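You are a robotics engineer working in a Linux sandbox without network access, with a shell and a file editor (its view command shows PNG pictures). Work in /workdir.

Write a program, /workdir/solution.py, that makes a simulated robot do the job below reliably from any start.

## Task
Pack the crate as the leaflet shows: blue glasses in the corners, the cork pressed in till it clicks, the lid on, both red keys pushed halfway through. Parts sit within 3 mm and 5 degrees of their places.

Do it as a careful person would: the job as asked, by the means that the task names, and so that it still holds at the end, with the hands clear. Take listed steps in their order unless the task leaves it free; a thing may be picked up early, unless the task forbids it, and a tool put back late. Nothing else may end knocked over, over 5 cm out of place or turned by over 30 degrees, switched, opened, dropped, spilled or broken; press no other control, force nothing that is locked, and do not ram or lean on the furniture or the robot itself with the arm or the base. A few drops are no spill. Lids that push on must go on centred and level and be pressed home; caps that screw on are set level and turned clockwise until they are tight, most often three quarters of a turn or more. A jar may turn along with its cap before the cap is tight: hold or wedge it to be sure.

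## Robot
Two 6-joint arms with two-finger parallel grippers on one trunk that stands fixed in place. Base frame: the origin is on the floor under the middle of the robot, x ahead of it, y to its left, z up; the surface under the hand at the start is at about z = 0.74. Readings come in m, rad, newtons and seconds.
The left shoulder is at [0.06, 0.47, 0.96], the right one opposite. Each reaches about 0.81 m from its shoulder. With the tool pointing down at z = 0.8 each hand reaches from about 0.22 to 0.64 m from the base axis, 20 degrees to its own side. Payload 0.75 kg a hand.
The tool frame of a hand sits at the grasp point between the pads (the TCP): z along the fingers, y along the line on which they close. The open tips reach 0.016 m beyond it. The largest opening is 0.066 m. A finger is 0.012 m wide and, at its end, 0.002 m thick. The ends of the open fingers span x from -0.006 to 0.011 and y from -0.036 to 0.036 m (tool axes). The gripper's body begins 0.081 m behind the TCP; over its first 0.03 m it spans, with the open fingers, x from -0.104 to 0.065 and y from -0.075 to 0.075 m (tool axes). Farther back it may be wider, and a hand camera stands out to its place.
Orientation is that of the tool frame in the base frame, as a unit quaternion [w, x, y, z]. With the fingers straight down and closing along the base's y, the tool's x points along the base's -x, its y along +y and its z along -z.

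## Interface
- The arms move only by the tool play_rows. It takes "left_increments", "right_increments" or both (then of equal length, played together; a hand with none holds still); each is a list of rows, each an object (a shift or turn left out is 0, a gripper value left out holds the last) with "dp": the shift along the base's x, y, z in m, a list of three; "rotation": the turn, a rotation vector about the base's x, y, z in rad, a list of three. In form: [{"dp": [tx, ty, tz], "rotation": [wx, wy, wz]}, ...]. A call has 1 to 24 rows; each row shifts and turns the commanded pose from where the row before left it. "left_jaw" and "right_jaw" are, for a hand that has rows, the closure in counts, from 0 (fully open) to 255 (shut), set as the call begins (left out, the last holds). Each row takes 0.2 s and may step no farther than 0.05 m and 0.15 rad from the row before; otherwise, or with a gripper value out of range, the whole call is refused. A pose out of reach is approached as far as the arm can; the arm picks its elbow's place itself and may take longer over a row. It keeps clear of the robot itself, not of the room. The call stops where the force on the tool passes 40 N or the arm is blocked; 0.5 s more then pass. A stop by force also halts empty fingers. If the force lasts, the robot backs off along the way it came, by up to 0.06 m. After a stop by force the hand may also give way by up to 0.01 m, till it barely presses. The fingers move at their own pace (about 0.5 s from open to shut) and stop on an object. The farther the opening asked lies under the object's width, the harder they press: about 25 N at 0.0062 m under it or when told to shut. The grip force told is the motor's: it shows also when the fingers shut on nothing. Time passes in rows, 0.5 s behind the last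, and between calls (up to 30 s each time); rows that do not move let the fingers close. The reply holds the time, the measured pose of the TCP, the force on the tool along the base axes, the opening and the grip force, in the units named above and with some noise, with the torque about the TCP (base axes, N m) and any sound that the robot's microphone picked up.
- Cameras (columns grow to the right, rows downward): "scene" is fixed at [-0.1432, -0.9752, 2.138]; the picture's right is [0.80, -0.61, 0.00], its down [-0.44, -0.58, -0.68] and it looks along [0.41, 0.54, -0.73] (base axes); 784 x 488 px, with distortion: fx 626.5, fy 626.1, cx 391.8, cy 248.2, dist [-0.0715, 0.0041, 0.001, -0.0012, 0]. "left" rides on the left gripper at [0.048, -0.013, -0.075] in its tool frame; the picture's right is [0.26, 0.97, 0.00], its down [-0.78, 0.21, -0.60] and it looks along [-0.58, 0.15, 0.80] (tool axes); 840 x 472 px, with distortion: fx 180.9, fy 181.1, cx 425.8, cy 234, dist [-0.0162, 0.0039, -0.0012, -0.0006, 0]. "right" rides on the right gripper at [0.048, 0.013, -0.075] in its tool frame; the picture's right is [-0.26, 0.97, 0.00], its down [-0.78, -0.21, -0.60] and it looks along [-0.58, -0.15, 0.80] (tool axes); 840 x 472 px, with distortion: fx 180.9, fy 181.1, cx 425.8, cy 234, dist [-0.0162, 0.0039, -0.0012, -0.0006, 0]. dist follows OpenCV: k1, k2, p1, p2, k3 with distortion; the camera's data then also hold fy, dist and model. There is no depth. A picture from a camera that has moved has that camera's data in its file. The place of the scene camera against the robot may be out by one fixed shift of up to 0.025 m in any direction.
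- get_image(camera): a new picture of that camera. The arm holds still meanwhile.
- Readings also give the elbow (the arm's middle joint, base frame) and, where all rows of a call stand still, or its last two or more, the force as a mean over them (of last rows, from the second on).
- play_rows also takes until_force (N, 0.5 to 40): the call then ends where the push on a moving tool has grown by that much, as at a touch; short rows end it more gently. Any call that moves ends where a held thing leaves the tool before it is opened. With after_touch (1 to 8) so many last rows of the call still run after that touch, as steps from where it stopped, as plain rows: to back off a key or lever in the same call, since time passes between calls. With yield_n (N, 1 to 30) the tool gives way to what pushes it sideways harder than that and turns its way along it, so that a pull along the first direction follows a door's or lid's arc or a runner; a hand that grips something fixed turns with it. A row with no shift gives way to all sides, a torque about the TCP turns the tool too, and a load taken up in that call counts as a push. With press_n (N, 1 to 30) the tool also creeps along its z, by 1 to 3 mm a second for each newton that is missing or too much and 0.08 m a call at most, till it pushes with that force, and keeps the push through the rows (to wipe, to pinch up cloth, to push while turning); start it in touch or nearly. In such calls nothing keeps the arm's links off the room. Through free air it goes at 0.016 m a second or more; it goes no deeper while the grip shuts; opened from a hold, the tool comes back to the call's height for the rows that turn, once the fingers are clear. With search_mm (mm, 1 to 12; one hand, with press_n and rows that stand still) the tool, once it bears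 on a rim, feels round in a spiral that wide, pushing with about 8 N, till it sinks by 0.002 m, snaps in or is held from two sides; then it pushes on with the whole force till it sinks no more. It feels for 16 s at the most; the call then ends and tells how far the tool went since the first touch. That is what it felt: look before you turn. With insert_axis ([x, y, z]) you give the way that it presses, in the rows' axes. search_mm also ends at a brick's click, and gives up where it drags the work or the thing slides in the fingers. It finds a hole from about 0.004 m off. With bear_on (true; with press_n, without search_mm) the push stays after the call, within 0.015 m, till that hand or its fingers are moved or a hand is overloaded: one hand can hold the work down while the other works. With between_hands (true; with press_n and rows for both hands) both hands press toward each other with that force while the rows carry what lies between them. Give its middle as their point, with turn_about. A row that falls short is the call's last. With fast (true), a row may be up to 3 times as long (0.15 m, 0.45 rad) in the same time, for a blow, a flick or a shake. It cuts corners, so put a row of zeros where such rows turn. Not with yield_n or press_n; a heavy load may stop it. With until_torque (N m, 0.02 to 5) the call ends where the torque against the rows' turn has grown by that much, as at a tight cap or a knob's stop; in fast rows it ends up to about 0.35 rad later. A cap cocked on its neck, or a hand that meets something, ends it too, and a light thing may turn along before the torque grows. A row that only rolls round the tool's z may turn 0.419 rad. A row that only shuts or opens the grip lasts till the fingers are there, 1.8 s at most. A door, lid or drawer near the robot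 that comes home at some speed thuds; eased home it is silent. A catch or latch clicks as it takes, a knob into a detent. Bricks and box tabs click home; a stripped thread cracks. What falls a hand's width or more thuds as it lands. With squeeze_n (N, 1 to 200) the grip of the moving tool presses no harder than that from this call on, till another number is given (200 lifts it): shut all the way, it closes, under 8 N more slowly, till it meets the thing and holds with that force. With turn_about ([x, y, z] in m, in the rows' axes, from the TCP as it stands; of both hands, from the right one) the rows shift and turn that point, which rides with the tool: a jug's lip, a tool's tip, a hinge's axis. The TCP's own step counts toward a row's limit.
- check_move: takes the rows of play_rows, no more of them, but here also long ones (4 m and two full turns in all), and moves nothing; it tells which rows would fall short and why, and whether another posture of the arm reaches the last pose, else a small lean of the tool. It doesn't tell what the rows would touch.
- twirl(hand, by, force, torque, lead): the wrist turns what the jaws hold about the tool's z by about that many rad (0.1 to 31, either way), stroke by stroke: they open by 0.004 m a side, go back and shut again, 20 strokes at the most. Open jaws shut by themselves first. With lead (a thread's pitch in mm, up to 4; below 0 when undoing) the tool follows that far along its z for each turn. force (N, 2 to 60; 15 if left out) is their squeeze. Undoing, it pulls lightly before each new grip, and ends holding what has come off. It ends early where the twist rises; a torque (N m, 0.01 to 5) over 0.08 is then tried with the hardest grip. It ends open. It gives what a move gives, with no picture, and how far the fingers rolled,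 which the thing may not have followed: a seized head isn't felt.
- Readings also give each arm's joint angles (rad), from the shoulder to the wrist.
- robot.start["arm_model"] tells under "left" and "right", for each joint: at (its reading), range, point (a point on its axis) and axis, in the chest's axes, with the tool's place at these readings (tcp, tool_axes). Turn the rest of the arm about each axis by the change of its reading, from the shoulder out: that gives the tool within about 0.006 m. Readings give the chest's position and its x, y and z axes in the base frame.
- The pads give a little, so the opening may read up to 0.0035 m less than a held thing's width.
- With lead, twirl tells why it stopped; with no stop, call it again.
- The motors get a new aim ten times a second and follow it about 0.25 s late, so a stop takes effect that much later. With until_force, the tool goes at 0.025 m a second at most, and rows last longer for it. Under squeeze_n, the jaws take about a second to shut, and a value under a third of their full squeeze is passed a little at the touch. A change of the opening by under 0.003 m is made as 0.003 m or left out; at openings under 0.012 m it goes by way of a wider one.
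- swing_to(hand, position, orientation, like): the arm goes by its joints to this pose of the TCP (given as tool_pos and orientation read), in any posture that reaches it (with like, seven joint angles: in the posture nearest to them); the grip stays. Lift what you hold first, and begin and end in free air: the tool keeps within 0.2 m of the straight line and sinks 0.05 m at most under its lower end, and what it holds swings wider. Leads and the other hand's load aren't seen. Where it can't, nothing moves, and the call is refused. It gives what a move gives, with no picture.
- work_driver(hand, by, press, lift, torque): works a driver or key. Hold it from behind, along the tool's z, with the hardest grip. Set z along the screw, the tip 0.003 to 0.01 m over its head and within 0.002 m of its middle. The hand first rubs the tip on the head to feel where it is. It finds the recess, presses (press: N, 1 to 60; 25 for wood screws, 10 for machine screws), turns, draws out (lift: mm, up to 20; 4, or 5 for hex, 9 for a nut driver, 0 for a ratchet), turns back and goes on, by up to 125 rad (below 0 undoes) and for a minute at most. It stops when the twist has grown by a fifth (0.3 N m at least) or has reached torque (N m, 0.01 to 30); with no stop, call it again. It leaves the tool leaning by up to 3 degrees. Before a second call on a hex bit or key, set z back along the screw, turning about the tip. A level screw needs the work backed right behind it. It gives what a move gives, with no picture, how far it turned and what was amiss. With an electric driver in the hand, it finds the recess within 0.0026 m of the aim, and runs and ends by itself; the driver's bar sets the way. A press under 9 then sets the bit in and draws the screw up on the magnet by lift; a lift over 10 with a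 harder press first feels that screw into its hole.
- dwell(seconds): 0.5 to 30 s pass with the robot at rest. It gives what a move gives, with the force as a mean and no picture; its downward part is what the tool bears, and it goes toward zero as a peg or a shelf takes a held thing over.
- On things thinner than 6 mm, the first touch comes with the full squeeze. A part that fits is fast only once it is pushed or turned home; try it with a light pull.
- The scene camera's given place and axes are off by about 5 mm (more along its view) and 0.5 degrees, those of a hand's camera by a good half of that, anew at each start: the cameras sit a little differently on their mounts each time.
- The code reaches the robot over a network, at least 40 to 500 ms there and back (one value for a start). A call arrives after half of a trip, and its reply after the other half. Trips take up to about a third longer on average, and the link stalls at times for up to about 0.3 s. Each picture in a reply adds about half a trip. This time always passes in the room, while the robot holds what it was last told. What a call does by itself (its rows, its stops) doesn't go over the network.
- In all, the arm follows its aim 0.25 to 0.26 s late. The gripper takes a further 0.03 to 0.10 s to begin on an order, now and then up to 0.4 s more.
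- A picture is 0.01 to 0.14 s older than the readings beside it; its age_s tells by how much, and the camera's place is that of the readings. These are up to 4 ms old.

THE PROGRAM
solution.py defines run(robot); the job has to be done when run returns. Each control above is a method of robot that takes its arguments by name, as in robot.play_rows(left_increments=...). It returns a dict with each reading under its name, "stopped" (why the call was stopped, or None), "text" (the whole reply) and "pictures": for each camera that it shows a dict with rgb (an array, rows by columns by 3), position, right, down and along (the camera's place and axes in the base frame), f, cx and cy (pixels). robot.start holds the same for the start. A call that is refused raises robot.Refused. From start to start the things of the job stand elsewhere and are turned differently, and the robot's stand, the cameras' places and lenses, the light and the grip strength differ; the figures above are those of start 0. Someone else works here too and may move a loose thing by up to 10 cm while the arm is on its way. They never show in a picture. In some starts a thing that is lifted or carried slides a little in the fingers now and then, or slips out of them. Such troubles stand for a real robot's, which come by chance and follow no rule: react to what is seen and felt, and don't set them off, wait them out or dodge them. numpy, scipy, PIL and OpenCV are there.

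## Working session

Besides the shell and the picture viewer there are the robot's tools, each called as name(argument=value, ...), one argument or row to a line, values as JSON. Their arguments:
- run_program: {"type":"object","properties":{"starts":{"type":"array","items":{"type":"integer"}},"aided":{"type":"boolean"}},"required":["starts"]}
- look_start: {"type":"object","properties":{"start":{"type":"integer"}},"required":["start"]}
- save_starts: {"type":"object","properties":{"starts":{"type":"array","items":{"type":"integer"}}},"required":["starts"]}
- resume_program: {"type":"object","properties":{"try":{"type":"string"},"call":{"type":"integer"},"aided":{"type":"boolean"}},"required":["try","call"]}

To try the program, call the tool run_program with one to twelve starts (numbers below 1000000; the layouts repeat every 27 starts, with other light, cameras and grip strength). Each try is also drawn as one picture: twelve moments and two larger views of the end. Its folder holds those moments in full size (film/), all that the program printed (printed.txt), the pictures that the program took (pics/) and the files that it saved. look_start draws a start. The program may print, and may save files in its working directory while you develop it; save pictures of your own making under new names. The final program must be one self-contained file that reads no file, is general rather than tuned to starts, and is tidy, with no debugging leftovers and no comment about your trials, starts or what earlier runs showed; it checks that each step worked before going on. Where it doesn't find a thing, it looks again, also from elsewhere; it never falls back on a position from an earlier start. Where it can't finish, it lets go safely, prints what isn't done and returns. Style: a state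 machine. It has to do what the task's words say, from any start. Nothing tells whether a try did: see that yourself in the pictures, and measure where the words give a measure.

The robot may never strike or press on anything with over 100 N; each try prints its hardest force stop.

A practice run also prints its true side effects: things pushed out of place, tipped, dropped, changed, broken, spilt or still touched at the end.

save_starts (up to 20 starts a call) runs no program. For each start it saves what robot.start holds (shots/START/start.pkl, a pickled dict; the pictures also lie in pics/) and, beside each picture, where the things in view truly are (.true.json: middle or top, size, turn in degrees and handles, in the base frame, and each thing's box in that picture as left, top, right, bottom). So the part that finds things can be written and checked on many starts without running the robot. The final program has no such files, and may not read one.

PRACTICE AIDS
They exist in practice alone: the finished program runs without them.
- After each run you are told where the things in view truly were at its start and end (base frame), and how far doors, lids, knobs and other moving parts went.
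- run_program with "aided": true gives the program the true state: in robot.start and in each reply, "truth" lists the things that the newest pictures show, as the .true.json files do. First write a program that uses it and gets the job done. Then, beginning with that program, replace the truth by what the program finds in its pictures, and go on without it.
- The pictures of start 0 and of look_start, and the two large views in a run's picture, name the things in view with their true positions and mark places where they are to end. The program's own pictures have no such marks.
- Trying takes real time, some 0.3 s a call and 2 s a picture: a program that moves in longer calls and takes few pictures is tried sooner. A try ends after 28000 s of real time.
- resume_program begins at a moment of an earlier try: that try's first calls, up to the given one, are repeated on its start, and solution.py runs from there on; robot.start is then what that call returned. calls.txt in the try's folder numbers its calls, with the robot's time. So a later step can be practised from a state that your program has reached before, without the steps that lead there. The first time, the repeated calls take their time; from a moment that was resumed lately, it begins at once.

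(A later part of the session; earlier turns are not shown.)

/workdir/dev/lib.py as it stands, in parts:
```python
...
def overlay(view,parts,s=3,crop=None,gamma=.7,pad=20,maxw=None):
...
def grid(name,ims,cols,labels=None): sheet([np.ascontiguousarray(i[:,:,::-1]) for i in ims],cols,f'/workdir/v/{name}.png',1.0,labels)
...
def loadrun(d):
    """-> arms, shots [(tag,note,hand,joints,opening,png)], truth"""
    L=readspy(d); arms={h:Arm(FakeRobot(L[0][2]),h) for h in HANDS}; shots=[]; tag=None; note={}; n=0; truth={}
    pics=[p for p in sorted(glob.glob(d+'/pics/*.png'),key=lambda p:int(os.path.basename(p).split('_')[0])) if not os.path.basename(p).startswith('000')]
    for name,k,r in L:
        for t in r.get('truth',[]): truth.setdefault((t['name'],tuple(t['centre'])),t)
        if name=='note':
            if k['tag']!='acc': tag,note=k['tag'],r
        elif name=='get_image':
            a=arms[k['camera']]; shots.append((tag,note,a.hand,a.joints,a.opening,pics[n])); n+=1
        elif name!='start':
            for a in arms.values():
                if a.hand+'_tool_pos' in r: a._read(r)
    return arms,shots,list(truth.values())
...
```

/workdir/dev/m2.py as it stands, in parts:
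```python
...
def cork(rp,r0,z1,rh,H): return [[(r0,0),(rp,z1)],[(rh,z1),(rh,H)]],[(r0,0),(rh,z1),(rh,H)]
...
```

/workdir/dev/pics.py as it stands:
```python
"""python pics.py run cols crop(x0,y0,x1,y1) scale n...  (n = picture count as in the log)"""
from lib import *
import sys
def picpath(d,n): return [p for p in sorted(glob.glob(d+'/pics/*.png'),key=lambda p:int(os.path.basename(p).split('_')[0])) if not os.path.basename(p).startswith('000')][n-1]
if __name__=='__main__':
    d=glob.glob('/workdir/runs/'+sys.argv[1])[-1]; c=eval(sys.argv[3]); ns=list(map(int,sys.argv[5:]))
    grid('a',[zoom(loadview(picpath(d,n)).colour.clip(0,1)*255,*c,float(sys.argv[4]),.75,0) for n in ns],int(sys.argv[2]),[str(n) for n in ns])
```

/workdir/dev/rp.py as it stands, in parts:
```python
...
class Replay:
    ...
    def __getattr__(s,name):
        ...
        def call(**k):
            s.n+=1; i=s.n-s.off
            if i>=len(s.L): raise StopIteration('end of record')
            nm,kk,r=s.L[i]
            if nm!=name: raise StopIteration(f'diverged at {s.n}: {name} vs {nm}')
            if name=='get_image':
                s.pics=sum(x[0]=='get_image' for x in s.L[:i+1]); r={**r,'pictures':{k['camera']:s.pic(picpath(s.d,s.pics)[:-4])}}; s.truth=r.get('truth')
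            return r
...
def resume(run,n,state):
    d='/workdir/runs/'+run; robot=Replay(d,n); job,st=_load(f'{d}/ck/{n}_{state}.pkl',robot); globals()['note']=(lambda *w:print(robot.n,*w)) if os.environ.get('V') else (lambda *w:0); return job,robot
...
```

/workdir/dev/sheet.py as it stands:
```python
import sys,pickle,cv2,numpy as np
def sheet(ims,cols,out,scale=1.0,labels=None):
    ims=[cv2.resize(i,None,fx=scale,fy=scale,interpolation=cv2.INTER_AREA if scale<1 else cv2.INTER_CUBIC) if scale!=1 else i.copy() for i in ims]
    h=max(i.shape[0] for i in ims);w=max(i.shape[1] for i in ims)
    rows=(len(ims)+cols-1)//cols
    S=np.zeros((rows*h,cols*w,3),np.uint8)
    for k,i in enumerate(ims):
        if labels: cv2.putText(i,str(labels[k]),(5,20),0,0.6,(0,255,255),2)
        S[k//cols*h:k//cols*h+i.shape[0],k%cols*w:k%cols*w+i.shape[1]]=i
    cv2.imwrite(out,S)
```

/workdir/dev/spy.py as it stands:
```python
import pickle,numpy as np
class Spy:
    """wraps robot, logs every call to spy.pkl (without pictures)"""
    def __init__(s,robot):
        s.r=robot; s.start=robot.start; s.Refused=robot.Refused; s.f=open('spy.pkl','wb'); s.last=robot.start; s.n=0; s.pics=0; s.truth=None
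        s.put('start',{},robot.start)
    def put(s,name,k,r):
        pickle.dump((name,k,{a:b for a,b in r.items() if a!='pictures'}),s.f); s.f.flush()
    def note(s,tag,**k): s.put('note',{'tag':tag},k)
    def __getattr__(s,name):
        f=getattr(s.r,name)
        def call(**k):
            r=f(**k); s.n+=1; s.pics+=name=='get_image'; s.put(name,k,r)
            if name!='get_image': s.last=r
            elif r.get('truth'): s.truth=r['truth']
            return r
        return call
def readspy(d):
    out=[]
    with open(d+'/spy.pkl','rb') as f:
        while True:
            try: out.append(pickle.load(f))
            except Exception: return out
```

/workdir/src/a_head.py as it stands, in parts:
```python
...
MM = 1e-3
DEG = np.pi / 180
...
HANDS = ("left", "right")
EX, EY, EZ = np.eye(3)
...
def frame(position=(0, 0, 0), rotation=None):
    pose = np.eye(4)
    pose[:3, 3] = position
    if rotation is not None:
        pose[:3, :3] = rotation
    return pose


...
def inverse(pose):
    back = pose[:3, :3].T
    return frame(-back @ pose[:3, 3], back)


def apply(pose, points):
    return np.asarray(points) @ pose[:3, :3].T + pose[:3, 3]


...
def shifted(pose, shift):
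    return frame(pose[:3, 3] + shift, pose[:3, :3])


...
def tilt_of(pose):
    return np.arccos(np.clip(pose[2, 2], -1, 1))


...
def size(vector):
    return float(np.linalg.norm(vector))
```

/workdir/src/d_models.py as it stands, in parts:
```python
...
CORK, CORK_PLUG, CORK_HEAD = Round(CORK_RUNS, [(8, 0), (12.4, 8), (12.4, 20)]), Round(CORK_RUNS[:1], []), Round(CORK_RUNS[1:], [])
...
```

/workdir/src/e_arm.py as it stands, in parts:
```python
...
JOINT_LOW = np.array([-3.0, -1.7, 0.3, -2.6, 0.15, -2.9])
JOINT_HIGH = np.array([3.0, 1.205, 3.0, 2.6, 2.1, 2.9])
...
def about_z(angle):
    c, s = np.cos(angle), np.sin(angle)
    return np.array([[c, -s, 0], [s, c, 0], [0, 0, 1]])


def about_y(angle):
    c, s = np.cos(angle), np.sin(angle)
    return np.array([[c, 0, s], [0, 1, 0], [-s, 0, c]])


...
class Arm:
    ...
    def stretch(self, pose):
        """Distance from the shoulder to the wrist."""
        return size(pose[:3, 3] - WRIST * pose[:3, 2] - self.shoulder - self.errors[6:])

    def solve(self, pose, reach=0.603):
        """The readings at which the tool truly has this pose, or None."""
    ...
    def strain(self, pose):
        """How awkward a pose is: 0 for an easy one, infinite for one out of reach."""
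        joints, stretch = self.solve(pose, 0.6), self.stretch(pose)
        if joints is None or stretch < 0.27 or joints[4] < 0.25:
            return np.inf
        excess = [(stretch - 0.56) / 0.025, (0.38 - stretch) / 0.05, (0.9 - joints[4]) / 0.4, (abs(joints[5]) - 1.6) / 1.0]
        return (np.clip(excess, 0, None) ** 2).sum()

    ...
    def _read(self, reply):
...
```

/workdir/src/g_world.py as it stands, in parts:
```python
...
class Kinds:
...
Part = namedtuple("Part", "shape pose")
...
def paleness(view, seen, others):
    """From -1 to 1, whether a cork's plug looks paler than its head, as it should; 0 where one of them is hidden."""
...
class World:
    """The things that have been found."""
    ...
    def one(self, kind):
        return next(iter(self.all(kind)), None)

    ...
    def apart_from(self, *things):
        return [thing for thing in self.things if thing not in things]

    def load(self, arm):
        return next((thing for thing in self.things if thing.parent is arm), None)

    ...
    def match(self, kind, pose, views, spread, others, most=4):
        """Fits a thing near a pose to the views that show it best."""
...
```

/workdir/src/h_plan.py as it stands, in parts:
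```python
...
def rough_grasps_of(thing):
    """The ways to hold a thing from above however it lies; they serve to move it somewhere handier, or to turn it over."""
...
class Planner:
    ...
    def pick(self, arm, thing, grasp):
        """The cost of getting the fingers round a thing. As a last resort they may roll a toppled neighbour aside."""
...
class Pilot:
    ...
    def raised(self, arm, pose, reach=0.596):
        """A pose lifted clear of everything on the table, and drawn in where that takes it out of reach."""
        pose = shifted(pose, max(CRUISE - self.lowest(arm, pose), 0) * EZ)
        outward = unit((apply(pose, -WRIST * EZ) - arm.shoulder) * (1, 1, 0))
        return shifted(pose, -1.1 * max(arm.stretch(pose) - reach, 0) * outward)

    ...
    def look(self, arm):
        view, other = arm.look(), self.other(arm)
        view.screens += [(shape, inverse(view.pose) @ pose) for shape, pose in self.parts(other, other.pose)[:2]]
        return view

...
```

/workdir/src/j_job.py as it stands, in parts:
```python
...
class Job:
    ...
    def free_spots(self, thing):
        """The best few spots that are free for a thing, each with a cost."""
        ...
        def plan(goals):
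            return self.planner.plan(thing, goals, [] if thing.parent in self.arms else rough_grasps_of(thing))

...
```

```bash
cd /workdir && f=runs/019_start88/log.txt; awk '$1>=485 && $1<=600' $f | grep -v "refind\|compare\|track [cbokrl][rlaei]" | cut -c1-170 | head -60; echo ...; awk '$1>=940' $f | grep -v "not done" | cut -c1-170 | head -40
```

```text
 492 142 1034   down [-0.5 -0.5 -0.7 0.0 0.4 -0.2] 25.499999999999996 [-0.9 -0.6 1.8]
 495 143 1038   track cork 0.52 0.49 tint 0.97 43 [-3.6 -8.2 0.8] [-1.7 0.7 -0.0]
 495 143 1038   TRUE orange cordial glass [465.0 -226.0 779.0] 94.0 0
 495 143 1038 take cork right 1.2 [326.5 -207.9 750.8] lean 2 stretch 0.383 to [314.1 2.5 796.5]
 500 144 1045   track cork 0.62 0.4 tint 1.0 40 [1.3 1.6 0.5] [1.6 0.4 -0.0]
 502 145 1048   track cork 0.5 0.42 tint 0.98 82 [-0.0 0.0 0.4] [-0.5 0.6 0.0]
 506 145 1054   shut [1.2 0.8 0.6 0.2 0.0 0.1] opening 26.0 [-1.4 -1.4 2.0]
 510 145 1067   watcher True [401.9 192.0 888.1] [-0.2 -0.6 -0.8]
 521 149 1079   brink [0.1 0.2 2.6 1.7 4.7 -0.1] [0.8 1.2 -0.5]
 526 149 1086   probe [0.6 0.0 7.1 2.0 4.4 0.1] [-0.9 -1.5 0.2]
 532 151 1092   brink [0.1 -0.3 0.5 1.6 -0.0 0.3] [0.7 1.0 -0.1]
 536 151 1097   probe [1.0 1.6 0.6 2.1 -0.3 0.2] [-0.3 -0.4 1.2]
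 537 151 1100   pressed 9 [-0.6 -2.2 0.2 1.3 -0.1 -0.0] [-1.6 -3.1 6.1] 
 538 151 1104   pressed 14 [-0.5 -2.1 -0.8 1.4 -0.0 0.1] [-0.9 -2.1 4.1] 
 539 151 1108   pressed 20 [-0.5 -2.8 -3.0 1.2 0.0 -0.1] [-1.4 -3.1 1.1] 
 540 151 1111   pressed 27 [-2.0 -5.2 -9.7 0.4 0.6 -0.2] [-0.6 -1.9 -1.3] 
 542 151 1115 trouble: the fingers have slid down the cork
 576 163 1199 found cork 0.64 0.95 [317.9 3.9 816.0] 51
 576 163 1199 take cork right 1.5 [317.9 3.9 816.0] lean 31 stretch 0.556 to [314.1 2.1 796.4]
 580 164 1232   track cork 0.72 0.55 tint 0.97 55 [-0.5 -4.1 -3.7] [-4.6 -0.9 -4.4]
 580 164 1232 take cork right 2.4 [317.7 0.8 811.8] lean 38 stretch 0.541 to [314.1 2.1 796.4]
 583 165 1238   track cork 0.74 0.47 tint 0.97 52 [0.4 0.6 0.3] [2.3 -1.2 3.5]
 583 165 1238 take cork right 3.3 [317.7 0.8 812.1] lean 54 stretch 0.572 to [314.1 2.1 796.4]
 587 166 1248   track cork 0.75 0.47 tint 0.99 38 [1.0 3.1 1.9] [4.4 2.3 3.5]
 589 167 1251   track cork 0.75 0.44 tint 0.99 78 [0.2 -0.4 -1.2] [1.0 1.6 0.2]
 594 167 1259   shut [0.4 -0.4 0.9 0.1 -0.0 -0.1] opening 24.2 [-1.2 -2.4 2.2]
...
 941 249 1872   track lid 0.7 tint 0.97 416 [-0.0 -0.1 0.1] [-0.1 -0.0 -0.0]
 944 249 1877   shut [-0.5 0.9 1.4 -0.0 -0.3 -0.3] opening 19.6 [1.9 0.0 6.6]
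 949 249 1894   watcher True [502.9 108.3 888.9] [0.1 -0.6 -0.8]
 951 251 1894   compare 64/241 0/0 84/24 78/149 [1.3 -0.1 -0.8 -0.3 -0.1 -0.2] [0.3 -0.4 -1.3 -0.2 -0.2 -0.0] [0.6 0.3 -0.5 -0.0 0.3 0.0]
 954 253 1896   compare 67/236 0/0 83/52 80/125 [-1.0 0.1 0.6 -0.1 0.4 -0.1] [1.3 0.7 -1.4 -0.2 -0.1 -0.0] [2.1 0.3 -0.5 -0.1 0.5 0.1]
 958 253 1902   brink [-0.1 -0.7 -0.4 0.2 0.1 -0.0] [-0.8 0.1 -0.5]
 965 255 1908   compare 63/240 80/30 80/74 80/107 [0.9 -0.1 -0.6 0.2 0.6 -0.2] [-0.2 -0.6 -1.3 -0.4 -0.4 0.2] [2.1 0.1 0.1 -0.1 0.1 0.1]
 965 255 1908   probe [-0.4 0.5 -0.0 0.4 1.2 -0.1] [-0.2 -0.1 -0.4]
 966 255 1911   seated [-1.0 0.1 0.9 -0.2 0.1 -0.0] [-1.6 -2.6 3.1] 19.6
 970 257 1915   compare 60/203 70/102 73/129 79/114 [-0.7 1.3 -0.5 -0.4 0.1 -0.2] [-0.5 0.3 -1.2 -0.3 -0.2 -0.2] [1.9 -0.3 -0.0 -0.2 0.3 0.0]
 970 257 1915   check0 lid True [-0.0 0.8 0.7 -0.0 0.3 0.0]
 970 257 1915   check lid True [-0.0 0.8 0.7 -0.0 0.3 0.0]
 970 257 1915   TRUE crate lid [-0.0 1.0 99.0] yaw 0.0 tilt 0 crate [2.4 1.3 0.8]
 970 257 1915 take key left 7.0 [331.2 176.4 747.5] lean 10 stretch 0.344 to [315.0 -93.2 837.0]
 972 257 1922 trouble: there is no free way for the left hand
 986 261 1949   track crate 0.66 tint 0.98 659 [-1.1 1.9 0.2] [-0.0 -0.2 0.1]
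 986 261 1949   track rack 0.66 tint 0.96 1394 [1.3 2.4 -2.3] [0.3 -0.6 -0.3]
 986 261 1949   track key 0.72 0.6 tint 0.92 131 [0.6 0.3 -0.8] [0.2 -2.1 -1.1]
 986 261 1949 take key left 6.8 [331.8 176.8 746.7] lean 10 stretch 0.344 to [313.6 -91.2 837.3]
 991 262 1964   track key 0.82 0.72 tint 1.0 44 [0.9 -1.0 0.3] [-0.7 0.5 1.0]
 993 263 1967   track key 0.79 0.66 tint 1.0 124 [-0.3 -0.2 0.6] [-0.7 0.4 0.0]
 997 263 1973   shut [-0.4 -0.1 0.7 0.1 0.0 -0.2] opening 11.0 [-0.5 -0.4 3.2]
 998 263 1975 trouble: the left arm cannot go straight there
 998 263 1975 trouble: the left arm cannot go straight there
 998 263 1975 trouble: the left arm cannot go straight there
 998 263 1975 trouble: the left arm cannot go straight there
 998 263 1975 trouble: the left arm cannot go straight there
 998 263 1975 trouble: the left arm cannot go straight there
 998 263 1975 trouble: the left arm cannot go straight there
 998 263 1975 trouble: the left arm cannot go straight there
 998 263 1975 trouble: the left arm cannot go straight there
 998 263 1975 trouble: the left arm cannot go straight there
 998 263 1975 END cpu 289.995365052 MB 326
```

```bash
cd /workdir/dev && python pics.py 019_start88 4 330,130,530,330 2 85 86 87 88 89 90 119 120 && cp ../v/a.png ../v/b.png && python pics.py 019_start88 4 330,130,530,330 2 133 134 135 143 144 145 146 147
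```

```text
(no output)
```

View /workdir/v/b.png

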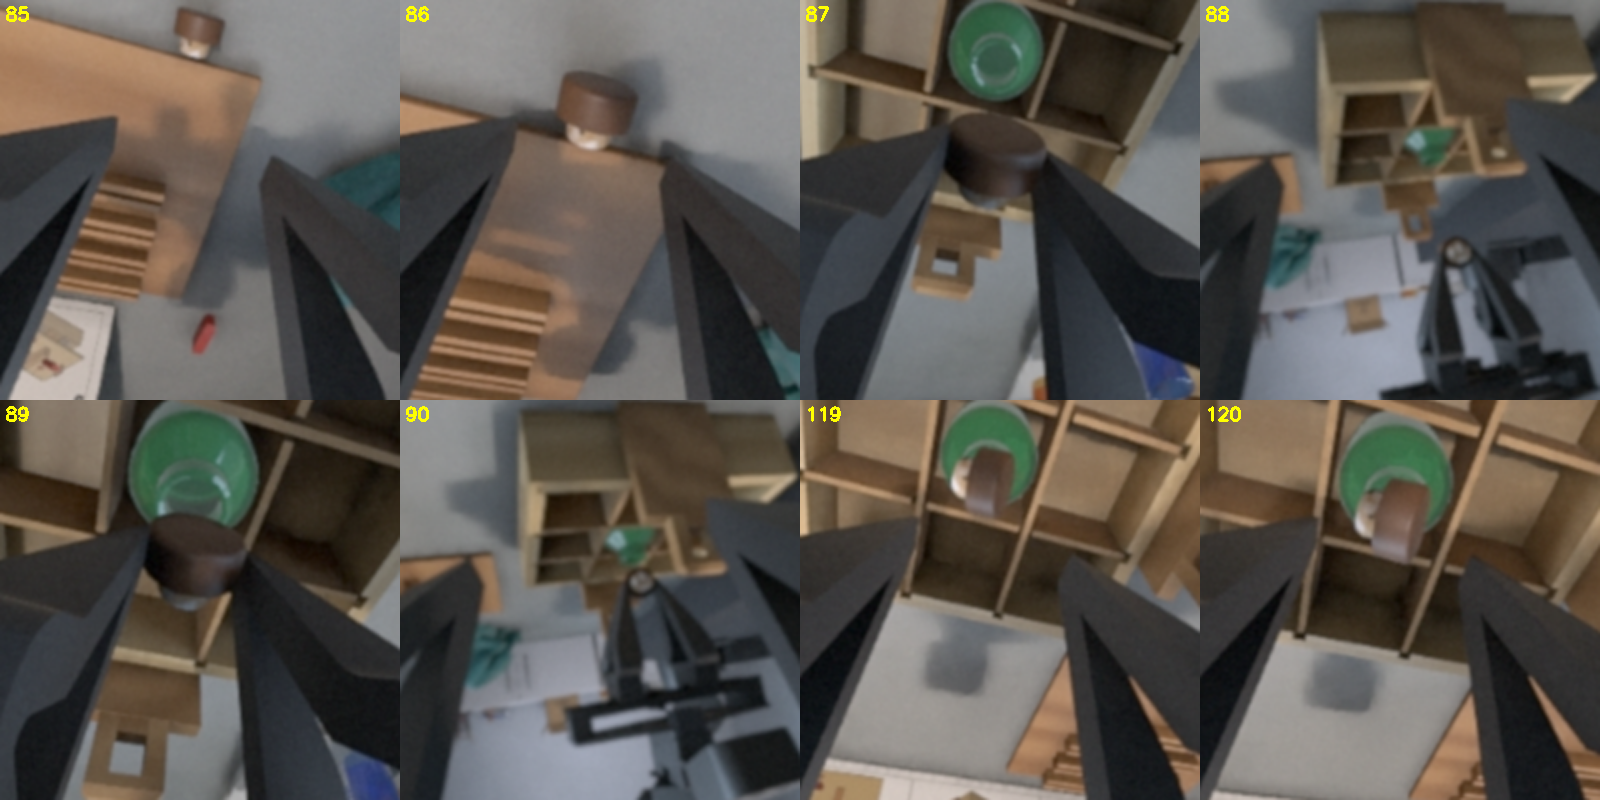

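```bash
cd /workdir/dev && cat lib.py | head -40; cat > c7.py <<'EOF'
from rp import *
import lib,re,pickle
# collect cork tracking calls: (run, n, views, thing pose, others)
data=[]
for d in sorted(glob.glob('/workdir/runs/01[789]_*')):
    run=os.path.basename(d)
    ns=[int(l.split()[0]) for l in open(d+'/log.txt') if ' take cork' in l]
    for n in sorted(set(ns)):
        if not os.path.exists(f'{d}/ck/{n}_choose.pkl'): continue
        try: job,robot=resume(run,n,'choose')
        except Exception as e: print(run,n,'load',e); continue
        L=robot.L; i=n-robot.off+1; views=[]; cork=job.world.one(Kinds.cork)
        if cork is None: continue
        while i<len(L) and len(views)<2:
            nm,k,r=L[i]; i+=1
            if nm=='get_image': views.append(job.pilot.look(job.arms[HANDS.index(k['camera'])]))
            else:
                robot.n+=1
                for a in job.arms:
                    if a.hand+'_tool_pos' in r: a._read(r)
        for v in views: v.arm=None
        data.append((run,n,views,cork.pose,[(t.shape,t.pose) for t in job.world.apart_from(cork) if size(t.middle-cork.middle)<0.25]))
        print(run,n,len(views),cork.middle/MM,round(tilt_of(cork.pose)/DEG))
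for e in data:
    for v in e[2]: v.screens=[(s,p) for s,p in v.screens]
pickle.dump(data,open('/tmp/corks.pkl','wb'))
EOF
python c7.py
```

```text
import glob
for _f in sorted(glob.glob('/workdir/src/*.py')): exec(compile(open(_f).read(),_f,'exec'),globals())
import pickle,json,os,time
from util import zoom,save,lastrun
from sheet import sheet
def loadview(path):
    path=path[:-4] if path.endswith('.png') else path
    d=json.load(open(path+'.json')); d['rgb']=cv2.imread(path+'.png')[:,:,::-1].copy(); return View(d)
def overlay(view,parts,s=3,crop=None,gamma=.7,pad=20,maxw=None):
    pts=[]
    for shape,seen,*o in parts:
        t=Trace(view,shape,seen,o[0] if o else (),spacing=3)
        if t.count: pts.append(view.project(apply(seen,t.points)))
    P=np.concatenate(pts) if pts else np.array([[420.,230]])
    if crop is None:
        a=np.maximum(P.min(0)-pad,0).astype(int); b=np.minimum(P.max(0)+pad,view.limits+1).astype(int); crop=(*a,*b)
    if maxw: s=min(maxw/(crop[2]-crop[0]),maxw*.75/(crop[3]-crop[1]))
    im=zoom((view.colour.clip(0,1)*255),*crop,s,gamma,0)
    for k,p in enumerate(pts):
        for q in p: cv2.circle(im,tuple(np.round(((q-crop[:2]+.5)*s-.5)*16).astype(int)),14,[(255,0,255),(0,255,255),(0,255,0),(255,255,0),(255,255,255)][k%5],-1,cv2.LINE_AA,4)
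    return im
def grid(name,ims,cols,labels=None): sheet([np.ascontiguousarray(i[:,:,::-1]) for i in ims],cols,f'/workdir/v/{name}.png',1.0,labels)
def fitdims(build,D,items,free=None,reaches=(4,3,2,2),mk=lambda a:Shape(*a),psp=None):
    """items: list of [view,seen]; refines seen and dims jointly"""
    D=dict(D); free=free or list(D); psp=np.r_[[.005]*3,[3*DEG]*3] if psp is None else psp
    for reach in reaches:
        S=mk(build(**D)); Sd=[mk(build(**{**D,k:D[k]+.05})) for k in free]
        H=np.eye(len(free))/3.**2; g=np.zeros(len(free)); sup=[]
        for it in items:
            v,seen=it[:2]; oth=it[2] if len(it)>2 else ()
            f=Fit(lambda x:[(v,S,seen@nudge(x),oth)],psp).refine((reach,)); seen=it[1]=seen@nudge(f.x); sup.append(f.support)
            t=Trace(v,S,seen,oth,spacing=3)
            if t.count<5: continue
            t.search(seen,reach); gap,w=t.pull(np.zeros(t.count),max(.7,reach/2.5)); eye=inverse(seen)[:3,3]
            Jp=np.array([t.offsets(seen@nudge(e*1e-5))/1e-5 for e in np.eye(6)]).T
            Jd=[]
            for s in Sd:
                E=s.outline(eye); P=E[t.index,0]+t.share[:,None]*(E[t.index,1]-E[t.index,0])
                Jd.append(((v.project(apply(seen,P))-t.origin)*t.normal).sum(1)/.05)
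            J=np.c_[Jp,np.array(Jd).T]; A=J.T@(J*w[:,None]); b=J.T@(w*gap); A[:6,:6]+=np.diag(1/psp**2)
017_start42 276 2 [523.08 449.56 748.7 ] 4
017_start43 274 2 [476.66 373.69 757.64] 1
017_start49 282 2 [311.32 319.32 748.73] 3
017_start51 349 2 [405.66 270.8  749.62] 4
017_start52 351 2 [485.79 377.95 758.31] 5
018_start61 96 2 [374.46 -83.65 803.27] 153
018_start63 133 2 [429.84 468.86 748.75] 3
018_start63 158 2 [421.8  509.53 746.77] 5
019_start54 299 2 [314.01 408.21 749.15] 2
019_start55 258 2 [520.77 441.03 749.61] 3
019_start56 263 2 [301.96 362.19 750.13] 4
019_start64 315 2 [387.2  246.41 748.08] 2
019_start66 413 2 [459.83 407.83 758.81] 3
019_start67 362 2 [429.49 299.04 751.25] 3
019_start71 265 2 [285.8  405.42 749.52] 4
019_start78 353 2 [405.49 271.05 749.03] 2
019_start84 284 2 [315.1  348.71 750.16] 3
019_start87 353 2 [440.19 372.68 748.05] 2
019_start88 297 2 [418.07 278.39 747.5 ] 1
019_start88 407 2 [314.56   4.81 813.1 ] 1
019_start88 455 2 [314.58   0.86 802.38] 7
019_start88 495 2 [ 326.49 -207.88  750.77] 2
019_start88 576 2 [317.94   3.95 815.98] 51
019_start88 580 2 [317.71   0.82 811.8 ] 54
019_start88 583 2 [317.72   0.79 812.12] 54
```

```bash
cd /workdir/dev && cat > c8.py <<'EOF'
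from lib import *
import lib
data=pickle.load(open('/tmp/corks.pkl','rb')); w=World(); K=Kinds.cork; ims=[];labs=[]
for run,n,views,pose,others in data:
    others=[Part(*o) for o in others]; t0=time.time()
    sp=np.array([3.5*MM,3.5*MM,2.5*MM,*[4*DEG]*3])
    m0=w.match(K,pose,views[:1],sp*1.3,others); mid=apply(m0.pose,CORK.middle)
    out=[]
    for tilt,yaws in ((0,[0]),(180,[0]),(61,range(0,360,45)),(90,range(0,360,45))):
        ms=[]
        for y in yaws:
            R=about_z(y*DEG)@about_y(tilt*DEG); g=frame(mid-R@CORK.middle,R)
            ms.append(w.match(K,g,views[:1],sp*[1,1,1,*[2.5 if tilt%180 else 1]*3],others))
        m=max(ms,key=lambda m:m.support); m=w.match(K,m.pose,views,sp*.6,others)
        pale=paleness(views[1],inverse(views[1].pose)@m.pose,[])
        out.append((m.support,tilt_of(m.pose)/DEG,m.tint,pale,m))
    print(run,n,' | '.join('%.2f t%3.0f c%.2f p%4.1f'%o[:4] for o in out),'%.1fs'%(time.time()-t0))
    m=max(out,key=lambda o:o[0])[4]; v=views[1]
    ims.append(overlay(v,[(CORK,inverse(v.pose)@m.pose)],maxw=220,pad=14)); labs.append(f'{run[-2:]}_{n}')
grid('a',ims,7,labs)
EOF
python c8.py
```

```text
017_start42 276 0.84 t  3 c1.00 p 0.0 | 0.47 t166 c1.00 p-1.0 | 0.68 t 17 c1.00 p 0.0 | 0.66 t 51 c1.00 p 0.0 1.0s
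017_start43 274 0.74 t  4 c1.00 p 0.0 | 0.43 t172 c1.00 p-1.0 | 0.75 t  7 c1.00 p 0.0 | 0.56 t 60 c1.00 p 0.0 1.0s
017_start49 282 0.81 t  2 c1.00 p 0.0 | 0.56 t178 c1.00 p-1.0 | 0.79 t  7 c1.00 p 0.0 | 0.64 t 53 c1.00 p 0.0 0.9s
017_start51 349 0.81 t  4 c1.00 p 0.0 | 0.55 t174 c1.00 p-1.0 | 0.73 t 15 c1.00 p 0.0 | 0.62 t 50 c1.00 p 0.0 1.0s
017_start52 351 0.76 t  3 c1.00 p 0.0 | 0.54 t176 c1.00 p-1.0 | 0.67 t 24 c1.00 p 0.0 | 0.51 t 67 c1.00 p 0.0 1.0s
018_start61 96 0.37 t 11 c0.96 p 0.0 | 0.31 t168 c1.00 p-1.0 | 0.44 t 60 c0.97 p-1.0 | 0.51 t 69 c0.87 p-1.0 1.0s
018_start63 133 0.81 t  3 c1.00 p 0.0 | 0.53 t176 c1.00 p-1.0 | 0.64 t 21 c1.00 p 0.0 | 0.53 t 49 c1.00 p 0.0 0.9s
018_start63 158 0.81 t  4 c0.91 p 0.0 | 0.68 t177 c0.93 p 1.0 | 0.79 t 41 c0.89 p 0.0 | 0.66 t 63 c0.90 p 0.0 0.9s
019_start54 299 0.75 t  6 c0.99 p 0.0 | 0.56 t173 c0.97 p-1.0 | 0.78 t  6 c0.98 p 0.0 | 0.52 t 58 c0.98 p 0.0 0.8s
019_start55 258 0.83 t  3 c1.00 p 0.0 | 0.52 t174 c1.00 p-1.0 | 0.70 t 45 c1.00 p 0.0 | 0.66 t 51 c1.00 p 0.0 0.9s
019_start56 263 0.77 t  5 c1.00 p 0.0 | 0.56 t174 c1.00 p-1.0 | 0.76 t  5 c1.00 p 0.0 | 0.68 t 60 c1.00 p 0.0 0.8s
019_start64 315 0.76 t  8 c1.00 p 0.0 | 0.54 t175 c1.00 p-1.0 | 0.72 t 16 c1.00 p 0.0 | 0.62 t 52 c1.00 p 0.0 0.8s
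019_start66 413 0.81 t  4 c1.00 p 0.0 | 0.51 t168 c1.00 p-1.0 | 0.73 t 26 c1.00 p 0.0 | 0.66 t 53 c1.00 p 0.0 0.8s
019_start67 362 0.80 t  4 c1.00 p 0.0 | 0.54 t172 c1.00 p-1.0 | 0.63 t 20 c1.00 p 0.0 | 0.57 t 59 c1.00 p 0.0 0.8s
019_start71 265 0.78 t  3 c1.00 p 0.0 | 0.57 t167 c1.00 p-1.0 | 0.69 t 37 c0.99 p 0.0 | 0.60 t 64 c1.00 p 0.0 0.8s
019_start78 353 0.77 t  3 c1.00 p 0.0 | 0.58 t176 c1.00 p-1.0 | 0.73 t 14 c1.00 p 0.0 | 0.64 t 53 c1.00 p 0.0 0.8s
019_start84 284 0.82 t  2 c1.00 p 0.0 | 0.57 t179 c1.00 p-1.0 | 0.64 t 23 c1.00 p 0.0 | 0.63 t 53 c1.00 p 0.0 0.8s
019_start87 353 0.79 t  3 c1.00 p 0.0 | 0.46 t162 c1.00 p-1.0 | 0.77 t  5 c1.00 p 0.0 | 0.54 t 53 c1.00 p 0.0 0.8s
019_start88 297 0.56 t  1 c0.93 p 0.0 | 0.52 t172 c0.94 p-1.0 | 0.57 t 42 c0.93 p 0.0 | 0.70 t 93 c0.99 p 0.9 0.8s
019_start88 407 0.66 t  4 c0.87 p 0.0 | 0.59 t179 c0.98 p-1.0 | 0.61 t 41 c0.84 p 0.0 | 0.71 t 70 c0.94 p-1.0 1.0s
019_start88 455 0.58 t  5 c0.80 p 0.0 | 0.51 t168 c0.79 p-1.0 | 0.61 t 52 c0.73 p 0.0 | 0.56 t116 c0.73 p-1.0 1.0s
019_start88 495 0.56 t  5 c0.97 p 0.0 | 0.48 t171 c0.96 p-1.0 | 0.53 t 43 c1.00 p 0.0 | 0.49 t 96 c0.99 p-1.0 0.9s
019_start88 576 0.64 t  3 c0.96 p 0.0 | 0.45 t167 c0.96 p-1.0 | 0.73 t 55 c0.97 p 0.0 | 0.73 t 55 c0.97 p 0.0 1.2s
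019_start88 580 0.46 t  8 c0.94 p 0.0 | 0.33 t169 c0.89 p-1.0 | 0.50 t 60 c0.97 p 0.0 | 0.46 t 69 c0.97 p 0.0 1.2s
019_start88 583 0.53 t  8 c0.98 p-1.0 | 0.44 t164 c0.96 p-1.0 | 0.79 t 56 c1.00 p 0.0 | 0.77 t 56 c1.00 p 0.0 1.1s
```

View /workdir/v/a.png

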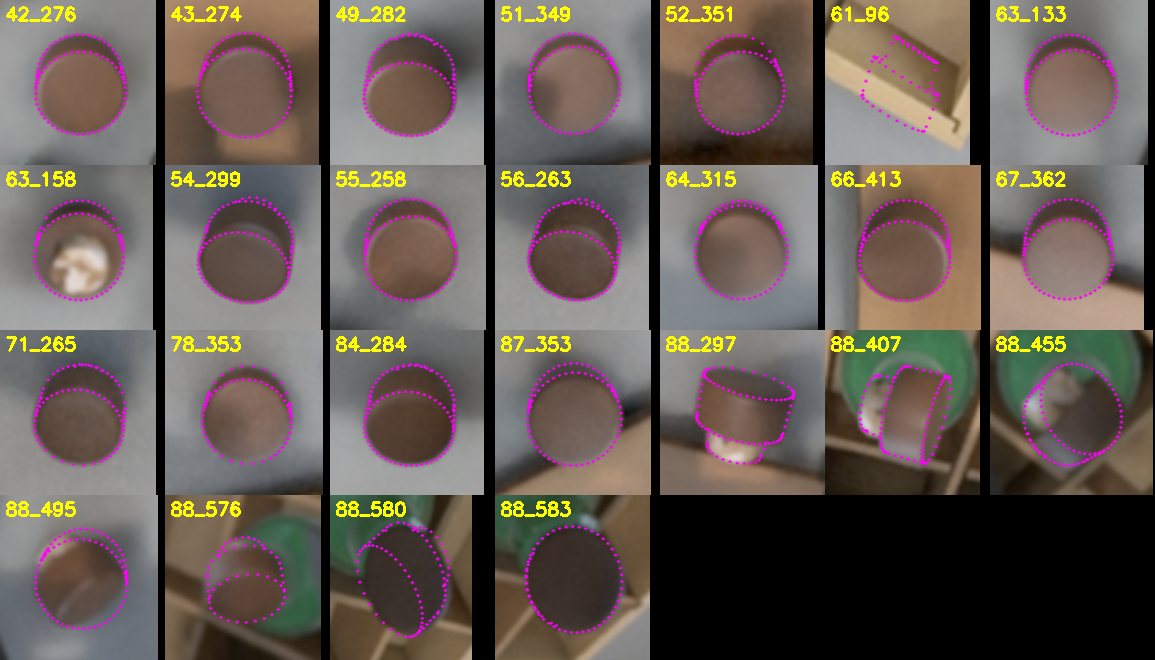

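```bash
cd /workdir && f=runs/019_start71/log.txt; awk '$1>=262' $f | grep -v "refind\|compare\|track [bokrl][rlaei]\|track cr\|not done" | cut -c1-170 | head -40; cd dev;  python pics.py 019_start71 2 0,0,840,472 0.9 77 78 79 80
```

```text
 265  74  492   check0 flask True [-1.0 -0.8 1.2 -0.2 1.0 -0.0]
 265  74  492   check flask True [-1.1 -1.4 -0.2 -0.1 -0.1 -0.0]
 265  74  492   TRUE green flask [0.0 -1.0 37.0] yaw -82.0 tilt 0 crate [-5.3 3.4 -0.1]
 265  74  492 take cork left 5.1 [285.8 405.4 749.5] lean 21 stretch 0.305 to [318.7 2.4 796.7]
 271  75  507   track cork 0.79 0.59 tint 1.0 40 [1.6 0.3 2.8] [0.7 -0.6 -0.0]
 273  76  510   track cork 0.8 0.51 tint 1.0 88 [-0.2 -0.3 -1.0] [-1.2 0.4 0.0]
 277  76  516   shut [0.4 0.7 0.3 -0.1 0.2 0.3] opening 24.0 [0.2 -0.7 1.4]
 281  76  525 trouble: the left arm was stopped: stopped in row 14 (left hand): the held thing left the tool; the commanded pose is now the measured one
 293  80  552 found cork 0.69 0.8 [447.9 123.1 749.6] 178
 293  80  552 trouble: the cork is out of reach
 305  84  609   short left 11 True [381.2 452.1 974.0]
 313  88  622   track cork 0.73 0.79 tint 0.76 174 [1.6 1.0 -1.8] [-3.1 1.2 -0.1]
 313  88  622 trouble: the cork is out of reach
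 333  96  693   track cork 0.72 0.73 tint 0.8 183 [-0.8 -0.0 1.1] [1.3 -0.8 0.1]
 333  96  693 trouble: the cork is out of reach
 354 104  765   track cork 0.67 0.68 tint 0.77 171 [0.9 -3.1 1.6] [7.0 1.7 0.0]
 354 104  765 trouble: the cork is out of reach
 375 112  837   track cork 0.68 0.66 tint 0.86 227 [-1.3 1.5 0.4] [-2.6 -1.9 0.1]
 375 112  837 trouble: the cork is out of reach
 395 120  908   track cork 0.67 0.7 tint 0.78 186 [0.4 -1.4 0.6] [3.8 4.1 0.0]
 395 120  908 trouble: the cork is out of reach
 415 128  980   track cork 0.72 0.72 tint 0.87 246 [-0.0 0.9 -0.7] [-2.9 -1.2 0.1]
 415 128  980 trouble: the cork is out of reach
 416 128 1015 END cpu 363.099650606 MB 320
```

View /workdir/v/a.png

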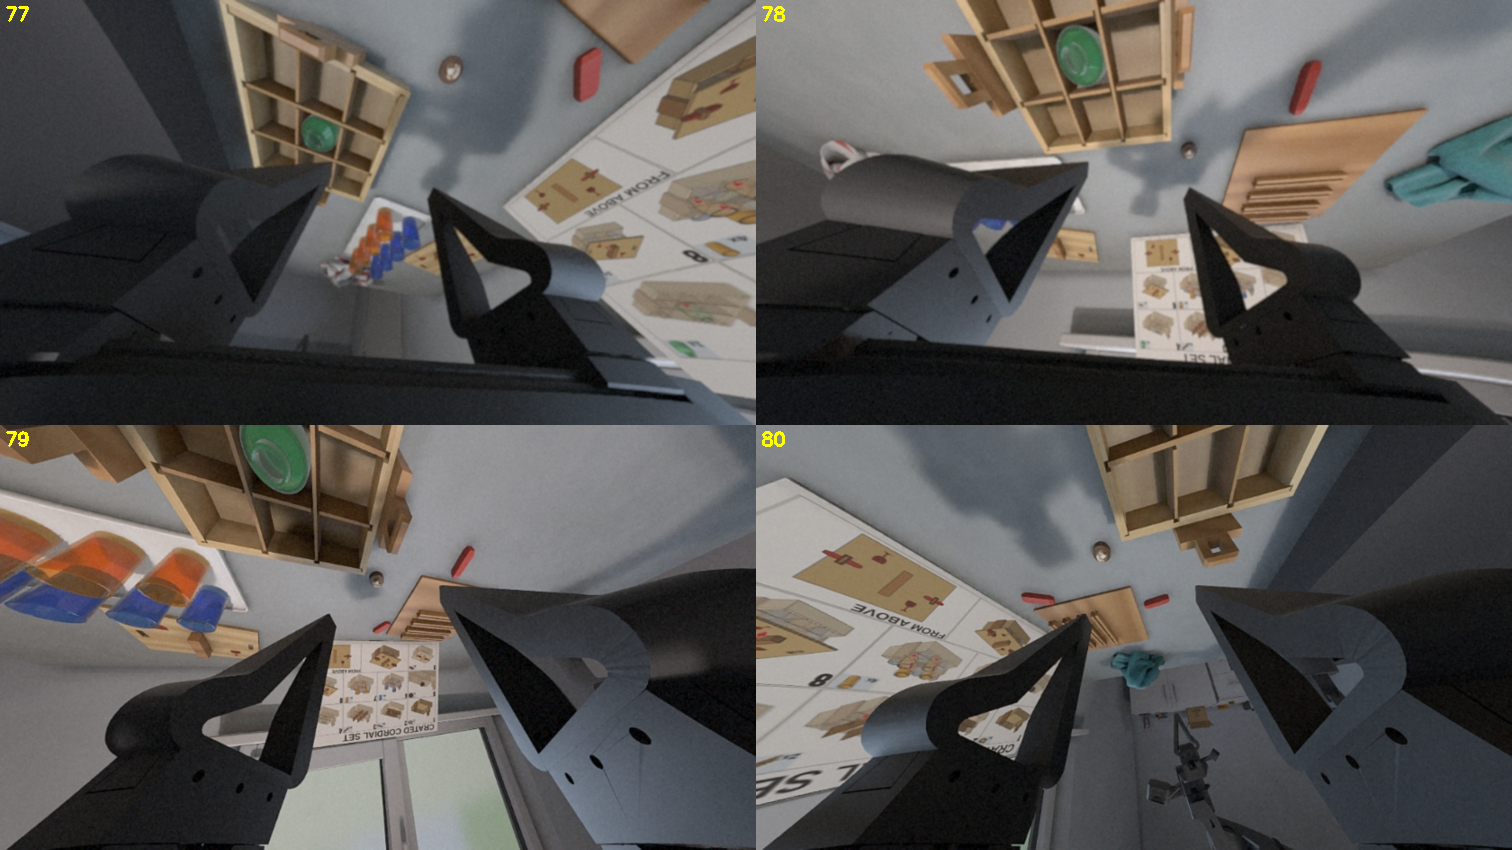

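```bash
cd /workdir/dev && cat > c9.py <<'EOF'
from rp import *
np.set_printoptions(precision=2,suppress=True,linewidth=200)
job,robot=resume('019_start71',293,'choose'); w=job.world; c=w.one(Kinds.cork)
print(c.pose[:3], [(t.kind.name,(t.middle/MM).round()) for t in w.things if size(t.middle-c.middle)<.2])
print(job.free_spots(c))
gs=rough_grasps_of(c); print(len(gs))
for g in gs[::3]:
    t=c.pose@g.pose
    print(t[:3,2],t[:3,1],[ (round(a.strain(t),1),round(job.planner.pick(a,c,g),1)) for a in job.arms])
EOF
python c9.py | head -40
```

```text
[[-1.    0.    0.02  0.45]
 [-0.    1.   -0.03  0.12]
 [-0.02 -0.03 -1.    0.76]] [('crate', array([318.,   1., 798.])), ('divider with its slots up', array([346.,   1., 769.])), ('divider with its slots up', array([291.,   1., 769.])), ('divider with its slots down', array([318., -26., 769.])), ('divider with its slots down', array([319.,  29., 769.])), ('flask', array([317.,  -0., 777.])), ('key', array([601., 179., 745.])), ('key', array([382., 257., 747.])), ('cork', array([448., 123., 750.]))]
[(np.float64(2.224521821646593), 0.27, 0.2), (np.float64(2.3924865863725193), 0.27, 0.26), (np.float64(2.6776950473341294), 0.33, -0.2), (np.float64(2.7697670662793614), 0.33, 0.2)]
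80
[-0.71 -0.02 -0.71] [ 0.    1.   -0.03] [(inf, inf), (inf, inf)]
[-0.5  -0.03 -0.87] [ 0.    1.   -0.03] [(inf, inf), (inf, inf)]
[-0.26 -0.03 -0.97] [ 0.    1.   -0.03] [(np.float64(0.0), np.float64(2.0)), (inf, inf)]
[ 0.   -0.03 -1.  ] [ 0.    1.   -0.03] [(np.float64(0.0), np.float64(0.9)), (inf, inf)]
[ 0.26 -0.03 -0.97] [ 0.    1.   -0.03] [(np.float64(0.3), np.float64(2.2)), (inf, inf)]
[ 0.5  -0.03 -0.87] [ 0.    1.   -0.03] [(np.float64(1.0), inf), (inf, inf)]
[ 0.71 -0.02 -0.71] [ 0.    1.   -0.03] [(np.float64(1.1), inf), (inf, inf)]
[ 0.64 -0.02 -0.77] [-0.   -1.    0.03] [(np.float64(0.9), inf), (inf, inf)]
[ 0.42 -0.03 -0.91] [-0.   -1.    0.03] [(np.float64(0.9), inf), (inf, inf)]
[ 0.17 -0.03 -0.98] [-0.   -1.    0.03] [(np.float64(0.6), inf), (inf, inf)]
[-0.09 -0.03 -1.  ] [-0.   -1.    0.03] [(np.float64(0.7), np.float64(1.9)), (inf, inf)]
[-0.34 -0.03 -0.94] [-0.   -1.    0.03] [(np.float64(1.1), np.float64(3.4)), (inf, inf)]
[-0.57 -0.03 -0.82] [-0.   -1.    0.03] [(inf, inf), (inf, inf)]
[-0.77 -0.02 -0.64] [-0.   -1.    0.03] [(inf, inf), (inf, inf)]
[-0.57 -0.03 -0.82] [ 0.    1.   -0.03] [(inf, inf), (inf, inf)]
[-0.34 -0.03 -0.94] [ 0.    1.   -0.03] [(np.float64(0.6), np.float64(3.0)), (inf, inf)]
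[-0.09 -0.03 -1.  ] [ 0.    1.   -0.03] [(np.float64(0.0), np.float64(1.1)), (inf, inf)]
[ 0.17 -0.03 -0.98] [ 0.    1.   -0.03] [(np.float64(0.1), np.float64(1.5)), (inf, inf)]
[ 0.42 -0.03 -0.91] [ 0.    1.   -0.03] [(np.float64(0.8), inf), (inf, inf)]
[ 0.64 -0.02 -0.77] [ 0.    1.   -0.03] [(np.float64(1.1), inf), (inf, inf)]
[ 0.71 -0.02 -0.71] [-0.   -1.    0.03] [(np.float64(0.6), inf), (inf, inf)]
[ 0.5  -0.03 -0.87] [-0.   -1.    0.03] [(np.float64(1.0), inf), (inf, inf)]
[ 0.26 -0.03 -0.97] [-0.   -1.    0.03] [(np.float64(0.7), inf), (inf, inf)]
[ 0.   -0.03 -1.  ] [-0.   -1.    0.03] [(np.float64(0.7), inf), (inf, inf)]
[-0.26 -0.03 -0.97] [-0.   -1.    0.03] [(np.float64(0.9), np.float64(2.6)), (inf, inf)]
[-0.5  -0.03 -0.87] [-0.   -1.    0.03] [(inf, inf), (inf, inf)]
[-0.71 -0.02 -0.71] [-0.   -1.    0.03] [(inf, inf), (inf, inf)]
```

```bash
cd /workdir/dev && ls ../runs/019_start88/ck | sort -n | tail -16 | tr '\n' ' '; cat > c10.py <<'EOF'
from rp import *
np.set_printoptions(precision=2,suppress=True,linewidth=200)
job,robot=resume('019_start88',998,'carry'); a=job.plan.arm
print(a.joints,a.errors,a.pose[:3])
for h in range(0,130,15):
    p=shifted(a.pose,h*MM*EZ); lo,hi=JOINT_LOW.copy(),JOINT_HIGH.copy(); JOINT_LOW[:]=-9; JOINT_HIGH[:]=9
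    print(h,a.solve(p),a.stretch(p)); JOINT_LOW[:]=lo; JOINT_HIGH[:]=hi
print(job.pilot.raised(a,a.pose)[:3,3])
EOF
python c10.py; python - <<'EOF'
import pickle
s=pickle.load(open('/workdir/shots/0/start.pkl','rb'))
print([j['range'] for j in s['arm_model']['left']['joints']] if 'joints' in s['arm_model']['left'] else s['arm_model']['left'])
EOF
```

```text
897_choose.pkl 901_choose.pkl 911_carry.pkl 928_check.pkl 929_choose.pkl 929_inspect.pkl 935_choose.pkl 945_carry.pkl 951_enter.pkl 968_check.pkl 970_choose.pkl 972_recover.pkl 973_search.pkl 986_choose.pkl 998_carry.pkl 998_recover.pkl [-0.8   0.37  2.12 -0.07  0.5  -2.88] [ 0.01 -0.    0.    0.   -0.   -0.02 -0.   -0.   -0.  ] [[ 0.55 -0.83  0.09  0.32]
 [-0.82 -0.56 -0.14  0.2 ]
 [ 0.16  0.   -0.99  0.78]]
0 [-0.8   0.37  2.12 -0.07  0.5  -2.88] 0.3462942273478934
15 [-0.8   0.33  2.12 -0.07  0.55 -2.88] 0.34751245797313846
30 [-0.8   0.29  2.11 -0.06  0.59 -2.89] 0.3493710420149188
45 [-0.8   0.25  2.1  -0.06  0.64 -2.89] 0.35185983224950246
60 [-0.8   0.22  2.09 -0.06  0.69 -2.9 ] 0.35496557312323385
75 [-0.8   0.18  2.07 -0.05  0.74 -2.9 ] 0.35867223847792246
90 [-0.8   0.15  2.05 -0.05  0.79 -2.9 ] 0.3629614183447348
105 [-0.8   0.12  2.03 -0.05  0.83 -2.91] 0.36781273463391584
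120 [-0.8   0.09  2.01 -0.05  0.88 -2.91] 0.37320426620141584
[0.32 0.2  0.89]
{'at': [0.90809, 0.30788, 0.0, 1.34931, 0.00035, 1.49784, 0.90565], 'range': [[-3.05433, 3.05433], [-1.81514, 1.22173], [0.0, 0.0], [0.03491, 3.10669], [-3.05433, 3.05433], [-1.8326, 2.19911], [-3.05433, 3.05433]], 'point': [[0.06, 0.47, -0.048], [0.06, 0.47, 0.0], [0.06, 0.47, 0.0], [0.1508, 0.3536, 0.2679], [0.2734, 0.1965, 0.2506], [0.3348, 0.118, 0.242], [0.3339, 0.1191, 0.1373]], 'axis': [[0.0, 0.0, -1.0], [0.7883, 0.6153, 0.0], [0.0, 0.0, 0.0], [0.7883, 0.6153, 0.0], [-0.613, 0.7854, 0.0862], [0.7883, 0.6153, -0.0004], [0.0086, -0.0104, 0.9999]], 'slides': [False, False, False, False, False, False, False], 'tcp': [0.3331, 0.1201, 0.0423], 'tool_axes': [[-1.0, 0.0015, 0.0078], [0.0016, 0.9999, 0.0104], [-0.0078, 0.0104, -0.9999]]}
```

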